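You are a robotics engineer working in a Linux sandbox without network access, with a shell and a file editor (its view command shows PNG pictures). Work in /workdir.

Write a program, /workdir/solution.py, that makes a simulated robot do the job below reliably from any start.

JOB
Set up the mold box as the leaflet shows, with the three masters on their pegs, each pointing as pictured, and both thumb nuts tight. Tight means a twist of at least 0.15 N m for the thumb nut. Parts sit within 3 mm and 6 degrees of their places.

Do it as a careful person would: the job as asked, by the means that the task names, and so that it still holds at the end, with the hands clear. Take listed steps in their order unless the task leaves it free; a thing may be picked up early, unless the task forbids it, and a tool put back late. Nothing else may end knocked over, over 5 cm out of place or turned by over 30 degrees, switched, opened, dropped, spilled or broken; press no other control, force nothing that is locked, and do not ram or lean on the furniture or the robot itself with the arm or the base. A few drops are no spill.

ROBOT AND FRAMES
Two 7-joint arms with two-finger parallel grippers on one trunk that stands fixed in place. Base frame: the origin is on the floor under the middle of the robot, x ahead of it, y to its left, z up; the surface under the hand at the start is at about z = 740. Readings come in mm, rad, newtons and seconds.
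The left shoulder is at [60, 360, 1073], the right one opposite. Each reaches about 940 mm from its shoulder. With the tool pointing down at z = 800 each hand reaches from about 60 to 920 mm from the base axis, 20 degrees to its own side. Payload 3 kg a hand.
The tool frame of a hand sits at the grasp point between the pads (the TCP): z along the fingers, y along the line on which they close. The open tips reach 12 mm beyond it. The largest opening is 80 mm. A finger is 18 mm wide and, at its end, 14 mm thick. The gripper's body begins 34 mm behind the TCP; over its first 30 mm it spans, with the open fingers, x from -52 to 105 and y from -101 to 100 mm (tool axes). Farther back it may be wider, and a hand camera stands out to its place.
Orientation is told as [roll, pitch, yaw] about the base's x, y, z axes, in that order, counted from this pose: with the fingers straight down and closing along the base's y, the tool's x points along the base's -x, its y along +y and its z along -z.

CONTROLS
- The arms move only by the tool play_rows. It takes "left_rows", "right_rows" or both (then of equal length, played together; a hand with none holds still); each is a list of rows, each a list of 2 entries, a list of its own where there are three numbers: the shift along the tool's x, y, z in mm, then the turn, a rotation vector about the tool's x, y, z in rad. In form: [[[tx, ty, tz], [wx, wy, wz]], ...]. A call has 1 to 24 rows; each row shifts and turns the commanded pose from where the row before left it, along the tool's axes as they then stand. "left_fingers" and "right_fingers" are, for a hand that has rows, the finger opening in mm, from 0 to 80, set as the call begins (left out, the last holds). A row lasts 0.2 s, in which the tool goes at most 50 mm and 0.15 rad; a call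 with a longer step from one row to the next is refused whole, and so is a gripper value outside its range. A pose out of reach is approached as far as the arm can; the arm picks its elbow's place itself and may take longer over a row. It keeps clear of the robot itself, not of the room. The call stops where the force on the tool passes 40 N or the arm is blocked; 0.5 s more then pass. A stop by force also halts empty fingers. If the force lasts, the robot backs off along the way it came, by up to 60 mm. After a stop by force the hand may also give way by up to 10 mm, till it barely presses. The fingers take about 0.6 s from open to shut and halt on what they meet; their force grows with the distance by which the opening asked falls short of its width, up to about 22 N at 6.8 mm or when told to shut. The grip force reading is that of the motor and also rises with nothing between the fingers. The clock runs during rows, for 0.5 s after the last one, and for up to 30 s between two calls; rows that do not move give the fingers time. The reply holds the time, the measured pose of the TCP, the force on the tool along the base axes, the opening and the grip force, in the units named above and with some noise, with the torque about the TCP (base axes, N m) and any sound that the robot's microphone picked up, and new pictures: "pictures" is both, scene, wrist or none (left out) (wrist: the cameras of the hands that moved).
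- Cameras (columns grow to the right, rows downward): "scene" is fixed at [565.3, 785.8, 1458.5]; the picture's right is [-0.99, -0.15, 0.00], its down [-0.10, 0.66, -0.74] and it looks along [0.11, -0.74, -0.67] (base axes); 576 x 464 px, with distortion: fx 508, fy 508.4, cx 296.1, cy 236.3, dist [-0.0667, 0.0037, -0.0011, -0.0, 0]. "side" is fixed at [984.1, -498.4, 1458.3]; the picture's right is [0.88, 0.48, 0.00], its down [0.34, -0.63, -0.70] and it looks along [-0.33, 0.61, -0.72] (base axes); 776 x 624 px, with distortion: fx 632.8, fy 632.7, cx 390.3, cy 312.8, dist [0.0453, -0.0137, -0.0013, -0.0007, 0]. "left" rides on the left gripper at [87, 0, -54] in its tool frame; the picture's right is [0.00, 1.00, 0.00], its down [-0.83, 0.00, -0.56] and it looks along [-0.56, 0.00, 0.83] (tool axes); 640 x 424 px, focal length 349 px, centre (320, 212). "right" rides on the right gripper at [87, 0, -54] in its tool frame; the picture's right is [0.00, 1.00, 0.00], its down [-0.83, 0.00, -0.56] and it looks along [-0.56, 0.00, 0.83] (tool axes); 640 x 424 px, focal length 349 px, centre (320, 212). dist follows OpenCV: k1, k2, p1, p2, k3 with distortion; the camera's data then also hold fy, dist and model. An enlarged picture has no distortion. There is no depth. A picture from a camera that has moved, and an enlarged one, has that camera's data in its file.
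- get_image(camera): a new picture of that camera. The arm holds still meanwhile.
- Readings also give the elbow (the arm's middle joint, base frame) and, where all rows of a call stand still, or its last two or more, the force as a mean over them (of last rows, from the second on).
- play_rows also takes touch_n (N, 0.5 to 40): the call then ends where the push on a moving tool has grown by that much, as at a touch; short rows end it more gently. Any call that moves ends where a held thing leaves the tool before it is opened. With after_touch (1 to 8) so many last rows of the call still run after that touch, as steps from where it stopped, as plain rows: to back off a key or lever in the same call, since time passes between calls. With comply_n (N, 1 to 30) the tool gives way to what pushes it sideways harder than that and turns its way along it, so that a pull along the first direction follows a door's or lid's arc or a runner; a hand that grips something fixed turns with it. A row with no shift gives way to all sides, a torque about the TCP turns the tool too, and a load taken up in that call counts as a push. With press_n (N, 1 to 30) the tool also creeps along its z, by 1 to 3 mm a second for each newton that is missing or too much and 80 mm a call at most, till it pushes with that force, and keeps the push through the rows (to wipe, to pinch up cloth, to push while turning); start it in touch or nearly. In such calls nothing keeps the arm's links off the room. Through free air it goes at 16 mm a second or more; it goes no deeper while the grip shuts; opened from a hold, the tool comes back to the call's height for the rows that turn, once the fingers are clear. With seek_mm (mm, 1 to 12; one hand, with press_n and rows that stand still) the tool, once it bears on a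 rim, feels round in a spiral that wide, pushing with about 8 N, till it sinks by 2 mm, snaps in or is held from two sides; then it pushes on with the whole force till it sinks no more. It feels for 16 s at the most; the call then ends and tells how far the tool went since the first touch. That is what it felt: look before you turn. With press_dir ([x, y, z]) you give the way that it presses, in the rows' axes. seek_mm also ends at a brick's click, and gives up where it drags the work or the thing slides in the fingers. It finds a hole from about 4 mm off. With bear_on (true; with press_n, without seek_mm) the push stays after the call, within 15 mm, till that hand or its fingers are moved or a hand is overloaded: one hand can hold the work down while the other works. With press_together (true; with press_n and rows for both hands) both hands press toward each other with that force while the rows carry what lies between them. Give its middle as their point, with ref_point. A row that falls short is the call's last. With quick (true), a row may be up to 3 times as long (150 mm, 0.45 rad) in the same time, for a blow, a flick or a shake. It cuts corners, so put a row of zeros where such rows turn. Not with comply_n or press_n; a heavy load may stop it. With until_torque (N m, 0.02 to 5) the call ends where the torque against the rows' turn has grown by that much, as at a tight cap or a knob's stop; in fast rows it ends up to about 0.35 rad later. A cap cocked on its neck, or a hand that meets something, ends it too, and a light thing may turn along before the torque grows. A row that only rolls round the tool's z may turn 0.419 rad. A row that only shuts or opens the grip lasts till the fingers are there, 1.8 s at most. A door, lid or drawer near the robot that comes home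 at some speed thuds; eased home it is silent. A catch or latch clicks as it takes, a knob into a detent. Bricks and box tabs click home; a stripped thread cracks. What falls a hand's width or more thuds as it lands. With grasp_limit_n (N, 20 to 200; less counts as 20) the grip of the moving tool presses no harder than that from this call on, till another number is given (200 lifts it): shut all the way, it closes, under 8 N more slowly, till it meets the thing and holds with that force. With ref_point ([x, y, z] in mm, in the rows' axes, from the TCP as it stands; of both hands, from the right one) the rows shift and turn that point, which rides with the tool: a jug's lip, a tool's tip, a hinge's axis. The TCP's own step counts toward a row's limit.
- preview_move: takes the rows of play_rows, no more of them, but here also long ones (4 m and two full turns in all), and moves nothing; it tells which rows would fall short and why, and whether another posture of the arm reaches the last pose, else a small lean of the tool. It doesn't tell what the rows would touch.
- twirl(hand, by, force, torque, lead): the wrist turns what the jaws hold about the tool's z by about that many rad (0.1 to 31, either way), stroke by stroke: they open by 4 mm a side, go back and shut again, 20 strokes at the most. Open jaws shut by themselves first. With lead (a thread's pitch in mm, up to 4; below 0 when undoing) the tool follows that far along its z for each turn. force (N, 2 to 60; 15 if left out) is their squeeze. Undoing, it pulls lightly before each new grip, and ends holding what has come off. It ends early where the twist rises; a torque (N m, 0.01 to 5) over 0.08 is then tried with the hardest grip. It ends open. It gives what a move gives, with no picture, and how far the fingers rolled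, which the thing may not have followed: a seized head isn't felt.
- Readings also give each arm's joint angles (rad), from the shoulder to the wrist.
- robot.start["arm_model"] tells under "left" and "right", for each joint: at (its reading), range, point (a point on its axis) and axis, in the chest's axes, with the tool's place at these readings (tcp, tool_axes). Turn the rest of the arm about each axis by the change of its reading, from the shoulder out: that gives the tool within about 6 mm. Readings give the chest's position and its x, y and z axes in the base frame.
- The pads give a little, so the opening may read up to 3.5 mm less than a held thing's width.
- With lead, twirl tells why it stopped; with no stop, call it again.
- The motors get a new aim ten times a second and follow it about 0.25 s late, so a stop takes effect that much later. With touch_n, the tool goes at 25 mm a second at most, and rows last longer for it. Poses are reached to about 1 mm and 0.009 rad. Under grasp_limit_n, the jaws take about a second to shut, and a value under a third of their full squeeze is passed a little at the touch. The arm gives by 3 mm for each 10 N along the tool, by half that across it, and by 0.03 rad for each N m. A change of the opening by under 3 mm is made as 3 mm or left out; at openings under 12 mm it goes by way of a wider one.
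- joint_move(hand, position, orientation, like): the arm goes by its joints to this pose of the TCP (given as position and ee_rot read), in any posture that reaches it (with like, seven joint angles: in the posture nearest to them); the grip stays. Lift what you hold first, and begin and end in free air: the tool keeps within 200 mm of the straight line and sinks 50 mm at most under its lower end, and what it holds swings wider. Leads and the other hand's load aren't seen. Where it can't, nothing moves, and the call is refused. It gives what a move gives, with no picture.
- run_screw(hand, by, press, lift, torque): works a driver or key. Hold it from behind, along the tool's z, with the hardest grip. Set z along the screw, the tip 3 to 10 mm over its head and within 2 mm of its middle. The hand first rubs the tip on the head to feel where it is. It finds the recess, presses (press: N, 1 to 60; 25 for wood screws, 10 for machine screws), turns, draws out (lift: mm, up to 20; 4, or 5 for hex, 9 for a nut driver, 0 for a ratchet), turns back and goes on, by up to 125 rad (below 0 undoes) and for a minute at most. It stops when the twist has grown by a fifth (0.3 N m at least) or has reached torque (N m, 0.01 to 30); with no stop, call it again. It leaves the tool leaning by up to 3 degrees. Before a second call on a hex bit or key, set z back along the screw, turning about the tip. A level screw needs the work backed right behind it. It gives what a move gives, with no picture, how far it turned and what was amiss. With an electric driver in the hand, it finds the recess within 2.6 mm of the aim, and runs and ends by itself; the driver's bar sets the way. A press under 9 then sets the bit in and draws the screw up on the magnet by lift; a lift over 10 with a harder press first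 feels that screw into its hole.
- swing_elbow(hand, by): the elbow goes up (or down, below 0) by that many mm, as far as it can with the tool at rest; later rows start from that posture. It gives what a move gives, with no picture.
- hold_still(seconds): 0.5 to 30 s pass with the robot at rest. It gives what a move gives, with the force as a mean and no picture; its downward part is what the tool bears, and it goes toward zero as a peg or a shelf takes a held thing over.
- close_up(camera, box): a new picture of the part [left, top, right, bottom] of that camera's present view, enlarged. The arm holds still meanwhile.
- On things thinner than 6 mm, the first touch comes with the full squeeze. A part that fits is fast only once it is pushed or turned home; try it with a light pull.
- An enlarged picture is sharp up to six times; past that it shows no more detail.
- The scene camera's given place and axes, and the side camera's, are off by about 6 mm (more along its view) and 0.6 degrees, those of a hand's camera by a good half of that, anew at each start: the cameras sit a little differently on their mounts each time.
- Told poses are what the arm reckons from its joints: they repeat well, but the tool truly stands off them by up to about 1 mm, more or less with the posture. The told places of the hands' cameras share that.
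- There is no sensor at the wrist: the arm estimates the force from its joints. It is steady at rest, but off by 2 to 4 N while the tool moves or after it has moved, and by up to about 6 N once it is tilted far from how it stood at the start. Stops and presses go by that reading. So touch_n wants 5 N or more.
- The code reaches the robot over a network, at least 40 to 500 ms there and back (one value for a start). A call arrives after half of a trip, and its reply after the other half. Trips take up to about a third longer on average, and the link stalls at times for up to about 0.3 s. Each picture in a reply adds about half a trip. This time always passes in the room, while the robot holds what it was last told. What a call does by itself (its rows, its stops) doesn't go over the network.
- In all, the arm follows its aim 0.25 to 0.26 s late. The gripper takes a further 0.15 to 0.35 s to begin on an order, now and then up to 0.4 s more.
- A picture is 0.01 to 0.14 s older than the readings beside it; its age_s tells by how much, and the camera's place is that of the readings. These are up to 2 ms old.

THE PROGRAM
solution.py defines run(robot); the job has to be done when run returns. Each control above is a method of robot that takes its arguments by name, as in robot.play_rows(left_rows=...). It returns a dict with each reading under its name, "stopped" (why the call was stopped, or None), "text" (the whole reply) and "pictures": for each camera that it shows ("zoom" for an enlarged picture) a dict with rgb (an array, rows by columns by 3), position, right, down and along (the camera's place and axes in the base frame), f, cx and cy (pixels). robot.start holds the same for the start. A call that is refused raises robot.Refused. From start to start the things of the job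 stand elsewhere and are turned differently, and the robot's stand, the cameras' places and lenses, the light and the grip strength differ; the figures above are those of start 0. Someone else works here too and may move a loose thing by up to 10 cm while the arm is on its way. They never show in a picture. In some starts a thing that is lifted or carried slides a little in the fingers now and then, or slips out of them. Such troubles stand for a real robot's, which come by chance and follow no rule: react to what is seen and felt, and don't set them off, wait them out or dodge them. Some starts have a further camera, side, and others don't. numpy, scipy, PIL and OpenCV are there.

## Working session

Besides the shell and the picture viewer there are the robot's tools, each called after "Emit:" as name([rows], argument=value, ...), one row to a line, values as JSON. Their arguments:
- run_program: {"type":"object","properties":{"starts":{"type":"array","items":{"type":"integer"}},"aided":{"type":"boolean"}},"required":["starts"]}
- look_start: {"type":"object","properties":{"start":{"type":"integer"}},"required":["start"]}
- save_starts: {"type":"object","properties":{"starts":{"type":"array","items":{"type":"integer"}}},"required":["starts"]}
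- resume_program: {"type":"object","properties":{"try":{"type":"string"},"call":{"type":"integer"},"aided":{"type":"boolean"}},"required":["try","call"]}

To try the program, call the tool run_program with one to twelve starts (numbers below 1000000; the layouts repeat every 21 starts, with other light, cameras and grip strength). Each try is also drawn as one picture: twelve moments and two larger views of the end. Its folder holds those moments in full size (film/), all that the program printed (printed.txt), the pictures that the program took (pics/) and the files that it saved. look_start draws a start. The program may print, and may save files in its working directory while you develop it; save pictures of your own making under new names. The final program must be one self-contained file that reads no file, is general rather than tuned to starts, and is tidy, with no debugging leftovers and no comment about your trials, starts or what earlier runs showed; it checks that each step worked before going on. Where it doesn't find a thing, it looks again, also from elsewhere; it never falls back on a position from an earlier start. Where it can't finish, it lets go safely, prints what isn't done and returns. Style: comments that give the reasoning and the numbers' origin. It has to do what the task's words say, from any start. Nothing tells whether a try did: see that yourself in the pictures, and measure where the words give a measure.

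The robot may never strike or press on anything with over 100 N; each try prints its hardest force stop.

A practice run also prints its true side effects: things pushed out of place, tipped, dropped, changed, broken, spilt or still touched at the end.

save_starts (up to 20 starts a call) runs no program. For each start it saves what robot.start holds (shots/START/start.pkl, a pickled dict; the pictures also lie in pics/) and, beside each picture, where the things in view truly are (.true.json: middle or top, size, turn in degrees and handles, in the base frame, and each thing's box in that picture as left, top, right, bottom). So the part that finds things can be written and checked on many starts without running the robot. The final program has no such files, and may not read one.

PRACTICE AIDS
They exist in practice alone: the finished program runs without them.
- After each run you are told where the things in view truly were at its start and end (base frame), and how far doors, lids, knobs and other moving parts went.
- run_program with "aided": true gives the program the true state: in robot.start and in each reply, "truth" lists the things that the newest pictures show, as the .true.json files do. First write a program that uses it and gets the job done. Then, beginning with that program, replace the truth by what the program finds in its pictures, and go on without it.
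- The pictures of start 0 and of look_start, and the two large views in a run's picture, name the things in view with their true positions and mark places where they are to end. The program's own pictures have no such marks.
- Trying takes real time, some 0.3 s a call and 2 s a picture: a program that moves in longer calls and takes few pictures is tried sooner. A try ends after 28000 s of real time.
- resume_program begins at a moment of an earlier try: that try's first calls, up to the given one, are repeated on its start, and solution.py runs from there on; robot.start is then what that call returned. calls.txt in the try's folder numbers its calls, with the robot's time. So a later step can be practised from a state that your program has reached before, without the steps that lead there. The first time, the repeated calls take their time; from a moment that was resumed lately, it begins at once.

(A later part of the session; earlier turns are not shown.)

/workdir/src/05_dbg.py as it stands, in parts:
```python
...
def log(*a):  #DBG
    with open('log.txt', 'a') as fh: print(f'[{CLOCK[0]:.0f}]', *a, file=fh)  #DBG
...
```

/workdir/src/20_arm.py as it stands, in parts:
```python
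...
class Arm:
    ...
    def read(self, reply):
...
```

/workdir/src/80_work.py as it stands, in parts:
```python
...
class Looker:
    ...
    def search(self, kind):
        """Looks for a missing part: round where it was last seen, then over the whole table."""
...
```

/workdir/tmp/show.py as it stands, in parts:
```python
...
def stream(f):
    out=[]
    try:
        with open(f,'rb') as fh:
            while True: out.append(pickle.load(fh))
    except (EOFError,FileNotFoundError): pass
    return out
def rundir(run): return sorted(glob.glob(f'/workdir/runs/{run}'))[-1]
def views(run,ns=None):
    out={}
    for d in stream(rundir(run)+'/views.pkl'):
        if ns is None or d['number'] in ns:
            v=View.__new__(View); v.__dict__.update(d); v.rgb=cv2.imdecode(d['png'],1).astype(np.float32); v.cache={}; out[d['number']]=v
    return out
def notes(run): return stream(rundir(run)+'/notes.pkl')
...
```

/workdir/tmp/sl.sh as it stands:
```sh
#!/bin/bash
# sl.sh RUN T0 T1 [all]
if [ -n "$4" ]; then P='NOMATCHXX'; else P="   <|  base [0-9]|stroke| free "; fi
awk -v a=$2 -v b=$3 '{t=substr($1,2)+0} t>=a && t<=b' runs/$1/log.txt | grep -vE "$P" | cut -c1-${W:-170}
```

Emit:
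run_program(starts=[139,141,146,134,147,149,150,153,158,160,162,167])

```text
start 139: the program ran to its end; ended at 1054 s after 551 calls; force stops 0; side effects: none; picture: runs/026_start139/film.png
truly, at the start (base frame, mm): mold base middle [785.0, 21.0, 779.0], turned 173.0 degrees; heart master middle [623.0, -259.0, 748.0], turned -161.0 degrees; star master middle [567.0, -208.0, 748.0], turned 110.0 degrees; drop master middle [692.0, -136.0, 756.0], turned -100.0 degrees; short wall middle [674.0, 290.0, 769.0], turned -90.0 degrees; long wall middle [728.0, 290.0, 769.0], turned -90.0 degrees; clamp bar middle [586.0, -104.0, 747.0], turned -142.0 degrees; short wall middle [782.0, 290.0, 769.0], turned -90.0 degrees; long wall middle [836.0, 290.0, 769.0], turned -90.0 degrees; clamp bar middle [892.0, -240.0, 747.0], turned 89.0 degrees; thumb nut middle [715.0, -202.0, 755.0], turned -27.0 degrees; thumb nut middle [600.0, 112.0, 747.0], turned 110.0 degrees
truly, at the end (base frame, mm): mold base middle [693.0, 35.0, 779.0], turned 177.0 degrees; heart master middle [727.0, 33.0, 764.0], turned 177.0 degrees; star master middle [693.0, 34.0, 764.0], turned 176.0 degrees; drop master middle [659.0, 35.0, 764.0], turned 177.0 degrees; short wall middle [749.0, 32.0, 772.0], turned -93.0 degrees; long wall middle [695.0, 71.0, 772.0], turned 177.0 degrees; clamp bar middle [768.0, 31.0, 799.0], turned -92.0 degrees; short wall middle [637.0, 39.0, 772.0], turned -93.0 degrees; long wall middle [691.0, 0.0, 772.0], turned -3.0 degrees; clamp bar middle [619.0, 40.0, 799.0], turned 87.0 degrees; thumb nut middle [618.0, 40.0, 813.0], turned 12.0 degrees; thumb nut middle [768.0, 31.0, 813.0], turned -3.0 degrees
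The mold box is set up and both thumb nuts are tight.

start 141: the program ran to its end; ended at 1080 s after 597 calls; force stops 0; side effects: none; picture: runs/026_start141/film.png
truly, at the start (base frame, mm): mold base middle [700.0, 63.0, 779.0], turned -84.0 degrees; heart master middle [695.0, -94.0, 756.0], turned -96.0 degrees; star master middle [848.0, -310.0, 748.0], turned 106.0 degrees; drop master middle [492.0, -146.0, 748.0], turned 6.0 degrees; short wall middle [624.0, 290.0, 769.0], turned -90.0 degrees; long wall middle [678.0, 290.0, 769.0], turned -90.0 degrees; clamp bar middle [553.0, 35.0, 747.0], turned 156.0 degrees; short wall middle [732.0, 290.0, 769.0], turned -90.0 degrees; long wall middle [786.0, 290.0, 769.0], turned -90.0 degrees; clamp bar middle [780.0, -142.0, 758.0], turned 81.0 degrees; thumb nut middle [848.0, 16.0, 747.0], turned 167.0 degrees; thumb nut middle [711.0, -204.0, 755.0], turned -132.0 degrees
truly, at the end (base frame, mm): mold base middle [699.0, 63.0, 779.0], turned -83.0 degrees; heart master middle [696.0, 97.0, 764.0], turned -83.0 degrees; star master middle [701.0, 63.0, 764.0], turned -83.0 degrees; drop master middle [706.0, 29.0, 764.0], turned -83.0 degrees; short wall middle [706.0, 7.0, 772.0], turned -173.0 degrees; long wall middle [735.0, 67.0, 772.0], turned -83.0 degrees; clamp bar middle [708.0, -11.0, 799.0], turned 8.0 degrees; short wall middle [693.0, 118.0, 772.0], turned 7.0 degrees; long wall middle [664.0, 58.0, 772.0], turned -83.0 degrees; clamp bar middle [691.0, 136.0, 799.0], turned 7.0 degrees; thumb nut middle [690.0, 137.0, 813.0], turned -106.0 degrees; thumb nut middle [709.0, -12.0, 813.0], turned -150.0 degrees
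Trying again: the fingers missed the star
Trying again: the star isn't in the fingers as it should be
Trying again: the star slipped out of the fingers
The mold box is set up and both thumb nuts are tight.

start 146: the program ran to its end; ended at 992 s after 580 calls; force stops 0; side effects: none; picture: runs/026_start146/film.png
truly, at the start (base frame, mm): mold base middle [692.0, 104.0, 779.0], turned -107.0 degrees; heart master middle [484.0, -88.0, 748.0], turned -170.0 degrees; star master middle [833.0, 149.0, 748.0], turned -169.0 degrees; drop master middle [840.0, 27.0, 748.0], turned 158.0 degrees; short wall middle [624.0, 340.0, 769.0], turned -90.0 degrees; long wall middle [678.0, 340.0, 769.0], turned -90.0 degrees; clamp bar middle [593.0, -194.0, 751.0], turned 68.0 degrees; short wall middle [732.0, 340.0, 769.0], turned -90.0 degrees; long wall middle [786.0, 340.0, 769.0], turned -90.0 degrees; clamp bar middle [685.0, -110.0, 758.0], turned -106.0 degrees; thumb nut middle [754.0, -124.0, 755.0], turned 50.0 degrees; thumb nut middle [509.0, 137.0, 747.0], turned -122.0 degrees
truly, at the end (base frame, mm): mold base middle [692.0, 104.0, 779.0], turned -107.0 degrees; heart master middle [703.0, 136.0, 764.0], turned -107.0 degrees; star master middle [694.0, 103.0, 764.0], turned -106.0 degrees; drop master middle [685.0, 70.0, 764.0], turned -106.0 degrees; short wall middle [708.0, 157.0, 772.0], turned -17.0 degrees; long wall middle [727.0, 94.0, 772.0], turned -107.0 degrees; clamp bar middle [672.0, 32.0, 799.0], turned -16.0 degrees; short wall middle [677.0, 50.0, 772.0], turned -16.0 degrees; long wall middle [658.0, 114.0, 772.0], turned -106.0 degrees; clamp bar middle [713.0, 175.0, 799.0], turned -17.0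 degrees; thumb nut middle [671.0, 32.0, 813.0], turned 69.0 degrees; thumb nut middle [714.0, 176.0, 813.0], turned -136.0 degrees
Trying again: the fingers missed the heart
Trying again: the heart slipped out of the fingers
Trying again: the clamp bar slipped out of the fingers
The mold box is set up and both thumb nuts are tight.

start 134: the program ran to its end; ended at 1031 s after 567 calls; force stops 0; side effects: none; picture: runs/026_start134/film.png
truly, at the start (base frame, mm): mold base middle [633.0, 127.0, 779.0], turned -38.0 degrees; heart master middle [884.0, -133.0, 748.0], turned -169.0 degrees; star master middle [626.0, -82.0, 756.0], turned 123.0 degrees; drop master middle [474.0, 54.0, 748.0], turned 115.0 degrees; short wall middle [624.0, 390.0, 769.0], turned -90.0 degrees; long wall middle [678.0, 390.0, 769.0], turned -90.0 degrees; clamp bar middle [564.0, -199.0, 747.0], turned -121.0 degrees; short wall middle [732.0, 390.0, 769.0], turned -90.0 degrees; long wall middle [786.0, 390.0, 769.0], turned -90.0 degrees; clamp bar middle [670.0, -175.0, 751.0], turned -118.0 degrees; thumb nut middle [680.0, -86.0, 755.0], turned -87.0 degrees; thumb nut middle [833.0, 51.0, 747.0], turned -114.0 degrees
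truly, at the end (base frame, mm): mold base middle [630.0, 126.0, 779.0], turned -38.0 degrees; heart master middle [604.0, 148.0, 764.0], turned -38.0 degrees; star master middle [631.0, 128.0, 764.0], turned -38.0 degrees; drop master middle [659.0, 108.0, 764.0], turned -39.0 degrees; short wall middle [674.0, 92.0, 772.0], turned -128.0 degrees; long wall middle [652.0, 155.0, 772.0], turned -38.0 degrees; clamp bar middle [689.0, 80.0, 799.0], turned 52.0 degrees; short wall middle [586.0, 161.0, 772.0], turned -128.0 degrees; long wall middle [608.0, 98.0, 772.0], turned -38.0 degrees; clamp bar middle [571.0, 172.0, 799.0], turned -129.0 degrees; thumb nut middle [689.0, 80.0, 813.0], turned -25.0 degrees; thumb nut middle [875.0, 26.0, 747.0], turned -121.0 degrees
Trying again: the short wall slipped out of the fingers
Trying again: the thumb nut slipped out of the fingers
Trying again: the thumb nut can't be gripped where it lies
Trying again: the thumb nut can't be gripped where it lies
Trying again: the thumb nut can't be gripped where it lies
Trying again: the thumb nut can't be gripped where it lies
Trying again: the thumb nut can't be gripped where it lies
Trying again: the thumb nut can't be gripped where it lies
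Trying again: the thumb nut can't be gripped where it lies
Trying again: the thumb nut can't be gripped where it lies
Trying again: the thumb nut can't be gripped where it lies
Trying again: the thumb nut can't be gripped where it lies
Trying again: the thumb nut can't be gripped where it lies
Not done, as the thumb nut can't be gripped where it lies. Still to fit: thumb nut.

start 147: the program ran to its end; ended at 1006 s after 597 calls; force stops 0; side effects: none; picture: runs/026_start147/film.png
truly, at the start (base frame, mm): mold base middle [761.0, 103.0, 779.0], turned -96.0 degrees; heart master middle [795.0, -41.0, 756.0], turned -73.0 degrees; star master middle [646.0, 175.0, 748.0], turned 4.0 degrees; drop master middle [587.0, 176.0, 748.0], turned 78.0 degrees; short wall middle [674.0, 340.0, 769.0], turned -90.0 degrees; long wall middle [728.0, 340.0, 769.0], turned -90.0 degrees; clamp bar middle [760.0, -148.0, 758.0], turned -51.0 degrees; short wall middle [782.0, 340.0, 769.0], turned -90.0 degrees; long wall middle [836.0, 340.0, 769.0], turned -90.0 degrees; clamp bar middle [643.0, -103.0, 751.0], turned -137.0 degrees; thumb nut middle [838.0, -208.0, 755.0], turned -38.0 degrees; thumb nut middle [879.0, 81.0, 747.0], turned 65.0 degrees
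truly, at the end (base frame, mm): mold base middle [760.0, 102.0, 779.0], turned -96.0 degrees; heart master middle [764.0, 136.0, 764.0], turned -96.0 degrees; star master middle [761.0, 103.0, 764.0], turned -96.0 degrees; drop master middle [759.0, 68.0, 764.0], turned -96.0 degrees; short wall middle [765.0, 158.0, 772.0], turned -6.0 degrees; long wall middle [795.0, 99.0, 772.0], turned -96.0 degrees; clamp bar middle [753.0, 28.0, 799.0], turned 174.0 degrees; short wall middle [754.0, 47.0, 772.0], turned -6.0 degrees; long wall middle [724.0, 106.0, 772.0], turned -96.0 degrees; clamp bar middle [767.0, 177.0, 799.0], turned -5.0 degrees; thumb nut middle [752.0, 28.0, 813.0], turned -32.0 degrees; thumb nut middle [767.0, 177.0, 813.0], turned 36.0 degrees
Trying again: the fingers missed the thumb nut
The mold box is set up and both thumb nuts are tight.

start 149: the program ran to its end; ended at 965 s after 528 calls; force stops 0; side effects: none; picture: runs/026_start149/film.png
truly, at the start (base frame, mm): mold base middle [742.0, 201.0, 779.0], turned 104.0 degrees; heart master middle [889.0, -54.0, 748.0], turned -6.0 degrees; star master middle [563.0, 252.0, 748.0], turned 147.0 degrees; drop master middle [590.0, 94.0, 748.0], turned 50.0 degrees; short wall middle [674.0, 440.0, 769.0], turned -90.0 degrees; long wall middle [728.0, 440.0, 769.0], turned -90.0 degrees; clamp bar middle [714.0, -144.0, 747.0], turned -14.0 degrees; short wall middle [782.0, 440.0, 769.0], turned -90.0 degrees; long wall middle [836.0, 440.0, 769.0], turned -90.0 degrees; clamp bar middle [900.0, 195.0, 747.0], turned 90.0 degrees; thumb nut middle [528.0, -14.0, 747.0], turned -54.0 degrees; thumb nut middle [724.0, -28.0, 755.0], turned -163.0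 degrees
truly, at the end (base frame, mm): mold base middle [741.0, 201.0, 779.0], turned 104.0 degrees; heart master middle [749.0, 168.0, 764.0], turned 104.0 degrees; star master middle [739.0, 201.0, 764.0], turned 104.0 degrees; drop master middle [730.0, 233.0, 764.0], turned 104.0 degrees; short wall middle [754.0, 146.0, 772.0], turned -166.0 degrees; long wall middle [776.0, 209.0, 772.0], turned -76.0 degrees; clamp bar middle [758.0, 127.0, 799.0], turned -166.0 degrees; short wall middle [727.0, 255.0, 772.0], turned 14.0 degrees; long wall middle [706.0, 192.0, 772.0], turned -76.0 degrees; clamp bar middle [723.0, 273.0, 799.0], turned 14.0 degrees; thumb nut middle [759.0, 128.0, 813.0], turned -36.0 degrees; thumb nut middle [723.0, 274.0, 813.0], turned -89.0 degrees
Trying again: the fingers missed the clamp bar
The mold box is set up and both thumb nuts are tight.

start 150: the program ran to its end; ended at 901 s after 500 calls; force stops 0; side effects: none; picture: runs/026_start150/film.png
truly, at the start (base frame, mm): mold base middle [643.0, 49.0, 779.0], turned 6.0 degrees; heart master middle [546.0, -238.0, 748.0], turned -67.0 degrees; star master middle [640.0, -300.0, 748.0], turned 20.0 degrees; drop master middle [700.0, -83.0, 754.0], turned -149.0 degrees; short wall middle [624.0, 290.0, 769.0], turned -90.0 degrees; long wall middle [678.0, 290.0, 769.0], turned -90.0 degrees; clamp bar middle [664.0, -147.0, 758.0], turned 169.0 degrees; short wall middle [732.0, 290.0, 769.0], turned -90.0 degrees; long wall middle [786.0, 290.0, 769.0], turned -90.0 degrees; clamp bar middle [815.0, -274.0, 750.0], turned -164.0 degrees; thumb nut middle [509.0, -178.0, 747.0], turned -28.0 degrees; thumb nut middle [856.0, -218.0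, 747.0], turned 158.0 degrees
truly, at the end (base frame, mm): mold base middle [642.0, 48.0, 779.0], turned 6.0 degrees; heart master middle [609.0, 45.0, 764.0], turned 7.0 degrees; star master middle [642.0, 49.0, 764.0], turned 6.0 degrees; drop master middle [676.0, 54.0, 764.0], turned 7.0 degrees; short wall middle [698.0, 54.0, 772.0], turned -84.0 degrees; long wall middle [647.0, 12.0, 772.0], turned 6.0 degrees; clamp bar middle [717.0, 55.0, 799.0], turned -84.0 degrees; short wall middle [587.0, 42.0, 772.0], turned -84.0 degrees; long wall middle [639.0, 83.0, 772.0], turned -174.0 degrees; clamp bar middle [569.0, 40.0, 799.0], turned -84.0 degrees; thumb nut middle [717.0, 55.0, 813.0], turned -2.0 degrees; thumb nut middle [568.0, 40.0, 813.0], turned 64.0 degrees
The mold box is set up and both thumb nuts are tight.

start 153: the program ran to its end; ended at 849 s after 541 calls; force stops 0; side effects: none; picture: runs/026_start153/film.png
truly, at the start (base frame, mm): mold base middle [638.0, 187.0, 779.0], turned 173.0 degrees; heart master middle [823.0, -184.0, 748.0], turned 32.0 degrees; star master middle [814.0, 172.0, 748.0], turned -38.0 degrees; drop master middle [627.0, -246.0, 748.0], turned -139.0 degrees; short wall middle [624.0, 390.0, 769.0], turned -90.0 degrees; long wall middle [678.0, 390.0, 769.0], turned -90.0 degrees; clamp bar middle [774.0, -35.0, 758.0], turned 144.0 degrees; short wall middle [732.0, 390.0, 769.0], turned -90.0 degrees; long wall middle [786.0, 390.0, 769.0], turned -90.0 degrees; clamp bar middle [546.0, 26.0, 747.0], turned 143.0 degrees; thumb nut middle [673.0, -89.0, 755.0], turned -65.0 degrees; thumb nut middle [591.0, -154.0, 748.0], turned -18.0 degrees
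truly, at the end (base frame, mm): mold base middle [636.0, 187.0, 779.0], turned 172.0 degrees; heart master middle [670.0, 182.0, 764.0], turned 172.0 degrees; star master middle [636.0, 185.0, 764.0], turned 172.0 degrees; drop master middle [602.0, 189.0, 764.0], turned 172.0 degrees; short wall middle [692.0, 180.0, 772.0], turned -98.0 degrees; long wall middle [641.0, 223.0, 772.0], turned -8.0 degrees; clamp bar middle [562.0, 197.0, 799.0], turned 83.0 degrees; short wall middle [581.0, 195.0, 772.0], turned -98.0 degrees; long wall middle [631.0, 152.0, 772.0], turned -8.0 degrees; clamp bar middle [710.0, 177.0, 799.0], turned 83.0 degrees; thumb nut middle [711.0, 177.0, 813.0], turned -129.0 degrees; thumb nut middle [562.0, 197.0, 813.0], turned 79.0 degrees
Trying again: the fingers missed the star
The mold box is set up and both thumb nuts are tight.

start 158: the program ran to its end; ended at 867 s after 504 calls; force stops 0; side effects: none; picture: runs/026_start158/film.png
truly, at the start (base frame, mm): mold base middle [601.0, 190.0, 779.0], turned 60.0 degrees; heart master middle [851.0, -146.0, 748.0], turned -78.0 degrees; star master middle [730.0, -38.0, 756.0], turned -163.0 degrees; drop master middle [544.0, -8.0, 748.0], turned -41.0 degrees; short wall middle [624.0, 440.0, 769.0], turned -90.0 degrees; long wall middle [678.0, 440.0, 769.0], turned -90.0 degrees; clamp bar middle [831.0, 187.0, 747.0], turned 90.0 degrees; short wall middle [732.0, 440.0, 769.0], turned -90.0 degrees; long wall middle [786.0, 440.0, 769.0], turned -90.0 degrees; clamp bar middle [753.0, -146.0, 751.0], turned 54.0 degrees; thumb nut middle [812.0, 89.0, 747.0], turned 70.0 degrees; thumb nut middle [644.0, -52.0, 755.0], turned 176.0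 degrees
truly, at the end (base frame, mm): mold base middle [599.0, 190.0, 779.0], turned 60.0 degrees; heart master middle [582.0, 161.0, 764.0], turned 60.0 degrees; star master middle [598.0, 191.0, 764.0], turned 60.0 degrees; drop master middle [614.0, 221.0, 764.0], turned 61.0 degrees; short wall middle [627.0, 239.0, 772.0], turned -30.0 degrees; long wall middle [630.0, 172.0, 772.0], turned -120.0 degrees; clamp bar middle [636.0, 255.0, 799.0], turned 150.0 degrees; short wall middle [571.0, 142.0, 772.0], turned -30.0 degrees; long wall middle [568.0, 208.0, 772.0], turned -120.0 degrees; clamp bar middle [563.0, 125.0, 799.0], turned -29.0 degrees; thumb nut middle [637.0, 255.0, 813.0], turned -31.0 degrees; thumb nut middle [562.0, 125.0, 813.0], turned 57.0 degrees
Trying again: the thumb nut slipped out of the fingers
The mold box is set up and both thumb nuts are tight.

start 160: the program ran to its end; ended at 973 s after 556 calls; force stops 0; side effects: none; picture: runs/026_start160/film.png
truly, at the start (base frame, mm): mold base middle [785.0, 21.0, 779.0], turned 173.0 degrees; heart master middle [623.0, -259.0, 748.0], turned -161.0 degrees; star master middle [567.0, -208.0, 748.0], turned 110.0 degrees; drop master middle [692.0, -136.0, 756.0], turned -100.0 degrees; short wall middle [674.0, 290.0, 769.0], turned -90.0 degrees; long wall middle [728.0, 290.0, 769.0], turned -90.0 degrees; clamp bar middle [586.0, -104.0, 747.0], turned -142.0 degrees; short wall middle [782.0, 290.0, 769.0], turned -90.0 degrees; long wall middle [836.0, 290.0, 769.0], turned -90.0 degrees; clamp bar middle [892.0, -240.0, 747.0], turned 89.0 degrees; thumb nut middle [715.0, -202.0, 755.0], turned -27.0 degrees; thumb nut middle [600.0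, 112.0, 747.0], turned 110.0 degrees
truly, at the end (base frame, mm): mold base middle [691.0, 35.0, 779.0], turned 173.0 degrees; heart master middle [725.0, 30.0, 764.0], turned 173.0 degrees; star master middle [691.0, 33.0, 764.0], turned 173.0 degrees; drop master middle [657.0, 37.0, 764.0], turned 173.0 degrees; short wall middle [747.0, 28.0, 772.0], turned -97.0 degrees; long wall middle [696.0, 70.0, 772.0], turned 173.0 degrees; clamp bar middle [766.0, 26.0, 799.0], turned -97.0 degrees; short wall middle [636.0, 42.0, 772.0], turned -97.0 degrees; long wall middle [687.0, -1.0, 772.0], turned -7.0 degrees; clamp bar middle [617.0, 44.0, 799.0], turned 82.0 degrees; thumb nut middle [617.0, 45.0, 813.0], turned -16.0 degrees; thumb nut middle [766.0, 25.0, 813.0], turned 78.0 degrees
The mold box is set up and both thumb nuts are tight.

start 162: the program ran to its end; ended at 954 s after 598 calls; force stops 0; side effects: none; picture: runs/026_start162/film.png
truly, at the start (base frame, mm): mold base middle [700.0, 63.0, 779.0], turned -84.0 degrees; heart master middle [695.0, -94.0, 756.0], turned -96.0 degrees; star master middle [848.0, -310.0, 748.0], turned 106.0 degrees; drop master middle [492.0, -146.0, 748.0], turned 6.0 degrees; short wall middle [624.0, 290.0, 769.0], turned -90.0 degrees; long wall middle [678.0, 290.0, 769.0], turned -90.0 degrees; clamp bar middle [553.0, 35.0, 747.0], turned 156.0 degrees; short wall middle [732.0, 290.0, 769.0], turned -90.0 degrees; long wall middle [786.0, 290.0, 769.0], turned -90.0 degrees; clamp bar middle [780.0, -142.0, 758.0], turned 81.0 degrees; thumb nut middle [848.0, 16.0, 747.0], turned 167.0 degrees; thumb nut middle [711.0, -204.0, 755.0], turned -132.0 degrees
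truly, at the end (base frame, mm): mold base middle [700.0, 62.0, 779.0], turned -84.0 degrees; heart master middle [697.0, 96.0, 764.0], turned -84.0 degrees; star master middle [701.0, 62.0, 764.0], turned -84.0 degrees; drop master middle [706.0, 29.0, 764.0], turned -84.0 degrees; short wall middle [705.0, 6.0, 772.0], turned -174.0 degrees; long wall middle [736.0, 65.0, 772.0], turned -84.0 degrees; clamp bar middle [707.0, -13.0, 799.0], turned 6.0 degrees; short wall middle [694.0, 118.0, 772.0], turned 6.0 degrees; long wall middle [664.0, 59.0, 772.0], turned -84.0 degrees; clamp bar middle [692.0, 137.0, 799.0], turned 4.0 degrees; thumb nut middle [693.0, 137.0, 813.0], turned 128.0 degrees; thumb nut middle [707.0, -13.0, 813.0], turned 147.0 degrees
The mold box is set up and both thumb nuts are tight.

start 167: the program ran to its end; ended at 1091 s after 543 calls; force stops 0; side effects: none; picture: runs/026_start167/film.png
truly, at the start (base frame, mm): mold base middle [692.0, 104.0, 779.0], turned -107.0 degrees; heart master middle [484.0, -88.0, 748.0], turned -170.0 degrees; star master middle [833.0, 149.0, 748.0], turned -169.0 degrees; drop master middle [840.0, 27.0, 748.0], turned 158.0 degrees; short wall middle [624.0, 340.0, 769.0], turned -90.0 degrees; long wall middle [678.0, 340.0, 769.0], turned -90.0 degrees; clamp bar middle [593.0, -194.0, 751.0], turned 68.0 degrees; short wall middle [732.0, 340.0, 769.0], turned -90.0 degrees; long wall middle [786.0, 340.0, 769.0], turned -90.0 degrees; clamp bar middle [685.0, -110.0, 758.0], turned -106.0 degrees; thumb nut middle [754.0, -124.0, 755.0], turned 50.0 degrees; thumb nut middle [509.0, 137.0, 747.0], turned -122.0 degrees
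truly, at the end (base frame, mm): mold base middle [693.0, 104.0, 779.0], turned -106.0 degrees; heart master middle [702.0, 136.0, 764.0], turned -106.0 degrees; star master middle [694.0, 103.0, 764.0], turned -106.0 degrees; drop master middle [686.0, 70.0, 764.0], turned -106.0 degrees; short wall middle [708.0, 157.0, 772.0], turned -16.0 degrees; long wall middle [727.0, 94.0, 772.0], turned -106.0 degrees; clamp bar middle [713.0, 176.0, 799.0], turned 164.0 degrees; short wall middle [677.0, 50.0, 772.0], turned -16.0 degrees; long wall middle [658.0, 113.0, 772.0], turned -106.0 degrees; clamp bar middle [672.0, 31.0, 799.0], turned 164.0 degrees; thumb nut middle [672.0, 32.0, 813.0], turned 27.0 degrees; thumb nut middle [713.0, 176.0, 813.0], turned -40.0 degrees
Trying again: the short wall is not in its seat
Trying again: the fingers missed the clamp bar
The mold box is set up and both thumb nuts are tight.
```

```bash
cd /workdir && cp solution.py tmp/solution_026.py; for d in runs/026_*; do awk -v n=$(basename $d) '/locate/{l=$0} /missed/{print n; print "  " substr(l,1,120); f=1} f&&/patch/{print "  " substr($0,1,130); f=0}' $d/log.txt; done; grep -n "STEP thumb" runs/026_start134/log.txt; W=170 bash tmp/sl.sh 026_start134 800 900 | grep -v "   at " | head -30
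```

```text
026_start141
  [92]   locate star [14, 15] 0.87 0.73/168 (850.0 -309.6 739.5 | 0.0 -0.0 105.9) 
  [114]   patch star [ 874. -367.  752.] 0.90 0.70 ('(877.1 -368.4 739.6 | -0.0 0.0 175.1)', np.float32(0.7239255))
026_start146
  [133]   locate heart [22, 23] 0.99 0.83/167 (483.7 -87.0 740.6 | 0.0 0.0 10.5) 
  [160]   patch heart [521. -12. 752.] 0.99 0.78 ('(522.2 -6.5 739.9 | 0.0 -0.0 20.3)', np.float32(0.90561086))
026_start147
  [84]   locate thumb nut [14, 15] 0.93 0.71/104 (879.0 80.4 740.1 | -0.0 0.0 33.2) 
  [105]   patch thumb nut [872.  18. 752.] 0.99 0.80 ('(874.5 16.5 739.8 | 0.0 -0.0 62.9)', np.float32(0.93044907))
026_start149
  [83]   locate clamp bar [14, 15] 1.00 0.93/279 (899.9 194.9 744.1 | -0.0 -0.0 90.0) 
  [104]   patch clamp bar [731. 136. 752.] -0.07 0.35 ('(720.6 149.0 756.8 | 22.5 -17.2 -19.1)', np.float32(0.2404444))
026_start153
  [91]   locate star [14, 15] 0.88 0.74/176 (813.1 170.3 740.3 | 0.0 -0.0 -109.2) 
  [110]   patch star [884. 139. 752.] 0.91 0.77 ('(887.1 138.6 740.1 | -0.0 -0.0 34.2)', np.float32(0.7361461))
026_start167
  [545]   locate clamp bar [74, 75, 76] 0.65 0.25/413 (688.5 -109.1 758.4 | 33.6 -38.4 -101.3) 
  [575]   patch clamp bar [ 437. -187.  752.] 0.00 0.00 
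284:[608] STEP thumb nut (75.0 0.0 49.5 | 0.0 0.0 0.0)
324:[818] STEP thumb nut (-75.0 0.0 49.5 | 0.0 0.0 180.0)
[810]   TIGHT [22.3, 22.7, 23.4] [0.62, 0.42]
[818]   confirm thumb nut 96 0.94 0.87/128 (0.3 0.6 0.8 | -0.4 -0.6 -0.6) 
[818] STEP thumb nut (-75.0 0.0 49.5 | 0.0 0.0 180.0)
[818]  grasp thumb nut left cost 6.6 grip (0.0 0.0 20.5 | 0.0 0.0 -30.0) open 33
[823]    unwind right [ 0.22  -0.763 -0.319  2.731 -0.236  1.154  0.084]
[831]   locate thumb nut [98, 99] 0.94 0.54/128 (833.8 51.2 739.5 | 0.0 -0.0 -82.2) 
[839]   load 100 0.92 0.74/54 (-0.8 -2.2 0.6 | -12.0 6.6 -6.0) w 24.8 
[841]   lifted [-0.6 -0.8  0.2] [-0.03  0.06  0.06]
[842] TROUBLE the thumb nut slipped out of the fingers 
[851]   patch thumb nut [871.  31. 752.] 0.89 0.60 ('(876.5 26.8 753.4 | -158.1 -86.0 -0.0)', np.float32(0.8150813))
[851]  rough
[851] TROUBLE the thumb nut can't be gripped where it lies 
[864]   patch thumb nut [871.  30. 752.] 0.90 0.65 ('(876.2 26.6 753.4 | -135.2 118.9 0.0)', np.float32(0.8634432))
[864]  rough
[864] TROUBLE the thumb nut can't be gripped where it lies 
[880]    unwind left [ 0.293 -0.778 -0.38   2.723 -0.288  1.178  0.131]
[891]   patch thumb nut [869.  26. 752.] 0.91 0.54 ('(876.4 27.3 754.0 | -27.1 178.0 -0.0)', np.float32(0.733007))
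[891]  rough
[891] TROUBLE the thumb nut can't be gripped where it lies 
```

```bash
cd /workdir && W=170 bash tmp/sl.sh 026_start141 60 260 | grep -v "   at " | head -50; sed -n 66,92p src/40_parts.py; sed -n 156,217p src/40_parts.py
```

```text
[60]    unwind left [ 0.496 -0.855 -0.553  2.714 -0.435  1.232  0.264]
[66] drawn {'heart': '(-34.0 0.0 0.0 | 0.0 0.0 180.0)', 'star': '(0.0 0.0 0.0 | 0.0 0.0 0.0)', 'drop': '(34.0 0.0 0.0 | 0.0 0.0 0.0)'}
[66]  later clamp bar [553.  35. 747.] 0.0 > 1.0
[66]  later clamp bar [ 780. -142.  758.] 0.5 > 1.2
[66]  later thumb nut [ 711. -204.  755.] 0.0 > 0.0
[66]  later thumb nut [848.  16. 747.] 11.2 > 11.2
[66] STEP star (0.0 0.0 0.0 | 0.0 0.0 0.0)
[66]  grasp star right cost 0.6 grip (1.1 -2.5 19.2 | 15.1 -4.9 143.3) open 46
[92]   locate star [14, 15] 0.87 0.73/168 (850.0 -309.6 739.5 | 0.0 -0.0 105.9) 
[105] TROUBLE the fingers missed the star 
[114]   patch star [ 874. -367.  752.] 0.90 0.70 ('(877.1 -368.4 739.6 | -0.0 0.0 175.1)', np.float32(0.7239255))
[114]  grasp star right cost 0.8 grip (3.6 1.4 18.9 | 28.2 -0.0 177.8) open 46
[122]   locate star [19, 20] 0.91 0.80/167 (877.3 -368.0 739.2 | -0.0 -0.0 175.2) 
[129]   wider 0.80 -> 0.92
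[129]   load 21 0.57 0.59/55 (-2.1 0.3 0.5 | 0.1 0.1 -0.3) w 25.5 
[131]   lifted [ 1.2  1.5 -2.2] [-0.22  0.04  0.  ]
[143]   socket 22 0.86 (2.4 0.5 1.3 | -0.9 -0.8 0.0) [0.5  0.37 0.34 0.49 0.85]
[147]  aside star cost 1.2 (560.0 -50.0 740.0 | 0.0 0.0 160.0)
[150]    elbow right [-0.208  0.281  0.67   2.213  1.112  0.646  1.07 ]
[162]  grasp star left cost 0.0 grip (0.8 -1.1 19.5 | 0.0 0.0 36.0) open 46
[173]   locate star [23, 24] 0.90 0.82/178 (559.4 -51.6 740.7 | 0.0 0.0 160.2) 
[180]   load 25 0.83 0.65/66 (-0.6 -0.3 -0.1 | -0.2 0.8 -0.5) w 25.5 
[182]   lifted [-1.1 -0.9 -0.3] [ 0.19 -0.03 -0.2 ]
[188]   wider 0.17 -> 0.34
[188]   load 26 0.25 0.21/63 (0.6 -1.5 -10.8 | 1.6 -0.1 1.5) w 15.9 
[188] TROUBLE the star isn't in the fingers as it should be 
[188]  put back star
[190] TROUBLE the star slipped out of the fingers 
[204]    unwind left [ 0.206 -0.757 -0.304  2.726 -0.225  1.161  0.073]
[215]   patch star [706.  64. 752.] 0.96 0.76 ('(700.3 63.4 756.1 | 0.9 -0.2 -155.2)', np.float32(0.8284061))
[215]  grasp star left cost 0.0 grip (0.8 -1.1 19.5 | 0.0 0.0 36.0) open 46
[225]   locate star [35, 36] 0.96 0.86/165 (699.8 63.4 756.3 | -0.2 -1.6 -156.0) 
[233]   load 37 0.79 0.78/41 (-0.1 -0.2 -0.1 | -0.3 0.6 -0.2) w 25.5 
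[234]   lifted [-1.1 -2.  -1.2] [ 0.14 -0.11 -0.16]
[248]   socket 38 0.84 (0.8 -0.1 -1.5 | -0.3 1.3 -0.6) [0.45 0.9  0.42 0.32 0.31]
[254]    elbow left [-0.241  0.346  0.611  2.203  1.417  0.866  0.599]

def jaws(closing, approach, centre, depths, cost=0.0, far_side=0.0):
    """Ways to hold a part, as (tool pose in the part's frame, cost).

    The pads close along `closing` at `centre`, with the TCP one of the `depths` short
    of it (the first is the firmest). The hand may lean about the closing line, and may
    have its camera on either side; towards the part's middle that costs `far_side`.
    """
    ways = []
    for sign in (1, -1):
        y, z = sign * np.array(closing, float), np.array(approach, float)
        for lean in range(-90, 90, 6):
            axes = np.c_[np.cross(y, z), y, z] @ turn((0, lean * DEG, 0))
            extra = abs(lean) / 24 + far_side * (axes[0, 0] * centre[0] < 0)
            ways += [(pose(centre - depth * axes[:, 2], axes), cost + extra + 0.6 * k)
                     for k, depth in enumerate(depths)]
    return ways


def flank_jaws(degrees, centre, depths, cost=0.0, far_side=0.0):
    """Holds by the sides, from the part's top or, if it lies on that, from its underside.
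    Those are only shallow, which leaves room for the hand that takes it over."""
    closing = (math.cos(degrees * DEG), math.sin(degrees * DEG), 0)
    return (jaws(closing, (0, 0, -1), centre, depths, cost, far_side)
            + jaws(closing, (0, 0, 1), centre, depths[-1:], cost))



def bar():
    """Its z = 0 is the underside of its body; the feet reach 4.5 mm lower."""
    prism = Prism(mirrored([(39.5, 0), (42, -4.5), (52, -4.5), (52, 9.5)]), -10, 10, UPRIGHT)
    ways = []
    for x in (-28, -14, 0, 14, 28):
        ways += flank_jaws(90, (x, 0, 4.75), (6.5, 9, 12), abs(x) / 28)
        ways += [way for face in (-1, 1) for way in jaws((0, 0, 1), (0, face, 0), (x, 0, 4.75), (9,))]
    return Kind("clamp bar", "black", [prism], ways, 2,
                [marking(arc(3.6), 9.5, 1), marking(arc(3.6), 0, 1, -1)], alike=[HALF_TURN])


# The masters' holds: closing direction, where along their y, and a cost for the less steady.
HEART = master("heart", "red", heart_outline(), [(90, 0, 0), (0, -6.5, 0.3), (45, -4, 0.6), (135, -4, 0.6)])
STAR = master("star", "yellow", arc(1, start=90, end=450, count=10) * np.tile([[14.5], [8.7]], (5, 1)),
              [(90 + 72 * k, 0, 0) for k in range(5)], (11.5, 13.5), fold=5)
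DROP = master("drop", "blue", np.r_[arc(11.4, (0, -2.35), 146.2, 393.8, 24), [(0, 18.15)]],
              [(0, -2.35, 0.2), (34, -2.35, 0), (146, -2.35, 0), (90, 0, 0.8)])
MASTERS = (HEART, STAR, DROP)
SHORT_WALL = wall("short wall", "white", 110, LONG_WALL_Y, True)
LONG_WALL = wall("long wall", "teal", 180, SHORT_WALL_X, False)
WALLS = (SHORT_WALL, LONG_WALL)
BAR = bar()
NUT = Kind("thumb nut", "yellow", [Prism(arc(12.5), 5, 14), Prism(arc(7, count=20), 0, 5)],
           [way for a in range(0, 180, 15) for way in flank_jaws(a, (0, 0, 9.5), (6, 8.5, 11))],
           1.5, [marking(arc(4.1), 14, 1), marking(arc(4.1), 0, 1, -1)],
           alike=[pose(axes=about_z(a * DEG)) for a in range(30, 360, 30)])


def finger_prisms(opening):
    """The fingers as the hand's own camera has them in its way (tool frame)."""
    half = opening / 2
    profile = np.array([(0, 12), (0, -6.5), (7, -6.5), (11, -22), (11, -36), (27, -36),
                        (27, -20), (14.5, -6), (14.5, 12)]) + (half, 0)
    across = pose(axes=np.array([[0, 1, 0], [0, 0, 1], [1, 0, 0.0]]).T)
    return [Prism(profile, -9.3, 9.3, across), Prism((profile * (-1, 1))[::-1], -9.3, 9.3, across)]


def fingers_in(view):
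    if view.opening is None:
        return []
    if "fingers" not in view.cache:
        view.cache["fingers"] = [(Shape(finger_prisms(view.opening), 30), view.tool)]
    return view.cache["fingers"]


def pad_lines(opening):
    """The black pads' sharpest lines: the seam to the white finger, the tip, the back edge.

    Returns them as a shape, and for each of its points the way into the black.
    """
    rows, inward, facing = [], [], np.tile((0.85, 0, -0.53), 2)
    for side in (-1, 1):
        for a, b, way in (((8.8, 9.42, -4.5), (8.8, 9.42, 7.5), (0, -side, 0)),
                          ((8.8, 2, 9.25), (8.8, 8, 9.25), (0, 0, -1)),
                          ((-8.8, 2, -5.7), (-8.8, 6, -5.7), (0, 0, 1))):
            points = (np.linspace(a, b, 8) + (0, opening / 2, 0)) * (1, side, 1)
            rows += [np.r_[p, unit(points[1] - points[0]), facing, 1] for p in points]
            inward += [way] * 8
    return Shape([block(0, 1, 0, 1, -200, -199)], 9, None, [np.array(rows)], edged=0), np.array(inward)
```

```bash
cd /workdir && cat > tmp/t47.py <<'EOF'
import sys,re
__name__='x'
exec(open('/workdir/tmp/show.py').read())
rows=[]
for run in sys.argv[1:]:
    N=notes(run); L=open(rundir(run)+'/log.txt').read().splitlines()
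    tools={d['number']:d['tool'] for d in stream(rundir(run)+'/views.pkl')}
    for i,l in enumerate(L):
        if 'at grasp' in l:
            nx=[x for x in L[i+1:i+4] if '  load ' in x]
            if not nx: continue
            n=int(nx[0].split()[2]); loc=[d for d in N if d['tag']=='locate' and d['number']<n][-1]
            up=loc['place'][:3,2]; roll=math.degrees(math.asin(abs(up@tools[n][:3,1])))
            if 3<roll<30:
                g=[x for x in L[:i] if ' grasp ' in x and 'cost' in x][-1]
                after=[x for x in L[i+1:i+14] if 'TROUBLE' in x or ' aside ' in x or 'hover' in x or 'put back' in x][:1]
                rows.append((loc['kind'],round(roll),run[-3:],re.search(r'cost \S+',g)[0],re.search(r'grip \((.*?) \|',g)[1],' '.join(nx[0].split()[3:4]+nx[0].split()[9:]),after[0].split('] ')[1][:30] if after else ''))
for r in sorted(rows): print(*r)
EOF
export OMP_NUM_THREADS=1; python tmp/t47.py $(ls runs | grep -E '^02[1356]_')
```

```text
clamp bar 7 128 cost 10.9 -6.0 0.0 15.1 0.83 -3.9 -0.1 -0.7) w 19.8  aside clamp bar cost 3.9 (566
clamp bar 7 149 cost 6.9 -2.5 0.0 16.5 0.94 -7.5 0.1 -0.1) w 19.6   hover (-0.1 0.3 -0.4 | 0.0 -
clamp bar 15 118 cost 7.6 -15.3 0.0 16.7 0.67 6.5 0.6 -1.5) w 19.7   hover (0.1 0.1 -0.8 | 0.2 0.
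clamp bar 15 118 cost 8.2 -1.3 0.0 16.7 0.32 7.5 0.6 0.2) w 20.2 TROUBLE the clamp bar isn't in
clamp bar 15 139 cost 8.2 -1.3 0.0 16.7 0.81 9.6 -0.2 1.1) w 19.8   hover (-0.1 0.1 0.0 | 0.2 0.
clamp bar 15 160 cost 8.2 -1.3 0.0 16.7 0.78 13.3 0.4 -0.3) w 20.2   hover (-0.3 -0.4 0.1 | -0.2 
heart 7 114 cost 4.9 -0.0 -0.9 21.5 0.92 -6.7 1.0 10.4) w 26.0   hover (0.3 0.3 -0.1 | -0.2 0
heart 7 116 cost 6.6 1.4 -0.9 21.4 1.00 6.5 1.1 -17.5) w 25.5   hover (0.2 -0.6 0.0 | -0.1 -
heart 7 158 cost 6.6 1.4 -0.9 21.4 1.00 6.2 1.0 -17.7) w 25.7   hover (-0.2 0.4 -0.1 | -0.2 
heart 15 126 cost 6.0 2.8 -0.9 21.2 0.86 10.8 -1.3 7.4) w 26.2   hover (0.1 -0.1 0.3 | -0.1 0
heart 15 173 cost 6.0 1.4 -0.9 21.4 1.00 14.1 -0.1 1.1) w 25.0   hover (-0.5 -0.1 0.3 | -0.2 
long wall 10 110 cost 3.5 20.0 0.0 46.0 1.00 1.9 0.1 -0.0) w 4.4 TROUBLE the left arm stopped: 
long wall 10 131 cost 3.8 20.0 0.0 46.0 0.99 10.9 -0.2 -0.1) w 6.5   hover (0.8 0.1 -0.5 | -0.0 0
long wall 10 152 cost 3.8 20.0 0.0 46.0 0.92 8.2 -0.1 0.2) w 5.6   hover (0.4 -0.2 -0.3 | 0.1 -
long wall 10 173 cost 3.8 20.0 0.0 46.0 0.96 8.1 -0.6 0.1) w 5.5   hover (-0.3 -0.7 0.5 | -0.2 
thumb nut 7 102 cost 4.0 0.0 0.0 18.0 0.83 2.8 -5.8 3.9) w 24.1  aside thumb nut cost 0.7 (600
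thumb nut 7 108 cost 4.3 0.0 0.0 18.0 0.77 0.7 0.7 1.3) w 22.8   hover (0.1 -0.0 0.7 | -0.1 0
thumb nut 7 116 cost 3.9 0.0 0.0 18.0 1.00 0.9 0.1 1.4) w 22.4   hover (0.8 -0.1 0.7 | 0.3 0.
thumb nut 7 123 cost 4.1 0.0 0.0 18.0 0.82 3.1 -2.5 2.6) w 22.6  aside thumb nut cost 0.7 (600
thumb nut 7 147 cost 3.9 0.0 0.0 15.5 0.61 -1.6 -3.2 2.0) w 22.6   hover (0.1 0.8 -0.4 | 0.4 0.
thumb nut 7 150 cost 4.2 0.0 0.0 18.0 0.75 6.5 3.2 0.0) w 24.4  aside thumb nut cost 1.3 (540
thumb nut 7 158 cost 3.9 0.0 0.0 18.0 1.00 -0.4 -2.1 1.3) w 22.8   hover (0.7 -0.1 0.4 | -0.1 -
thumb nut 15 113 cost 8.9 0.0 0.0 20.5 0.94 -4.9 -0.5 2.6) w 22.4  aside thumb nut cost 0.7 (560
thumb nut 15 134 cost 6.6 0.0 0.0 20.5 0.92 -12.0 6.6 -6.0) w 24.8 TROUBLE the thumb nut slipped 
```

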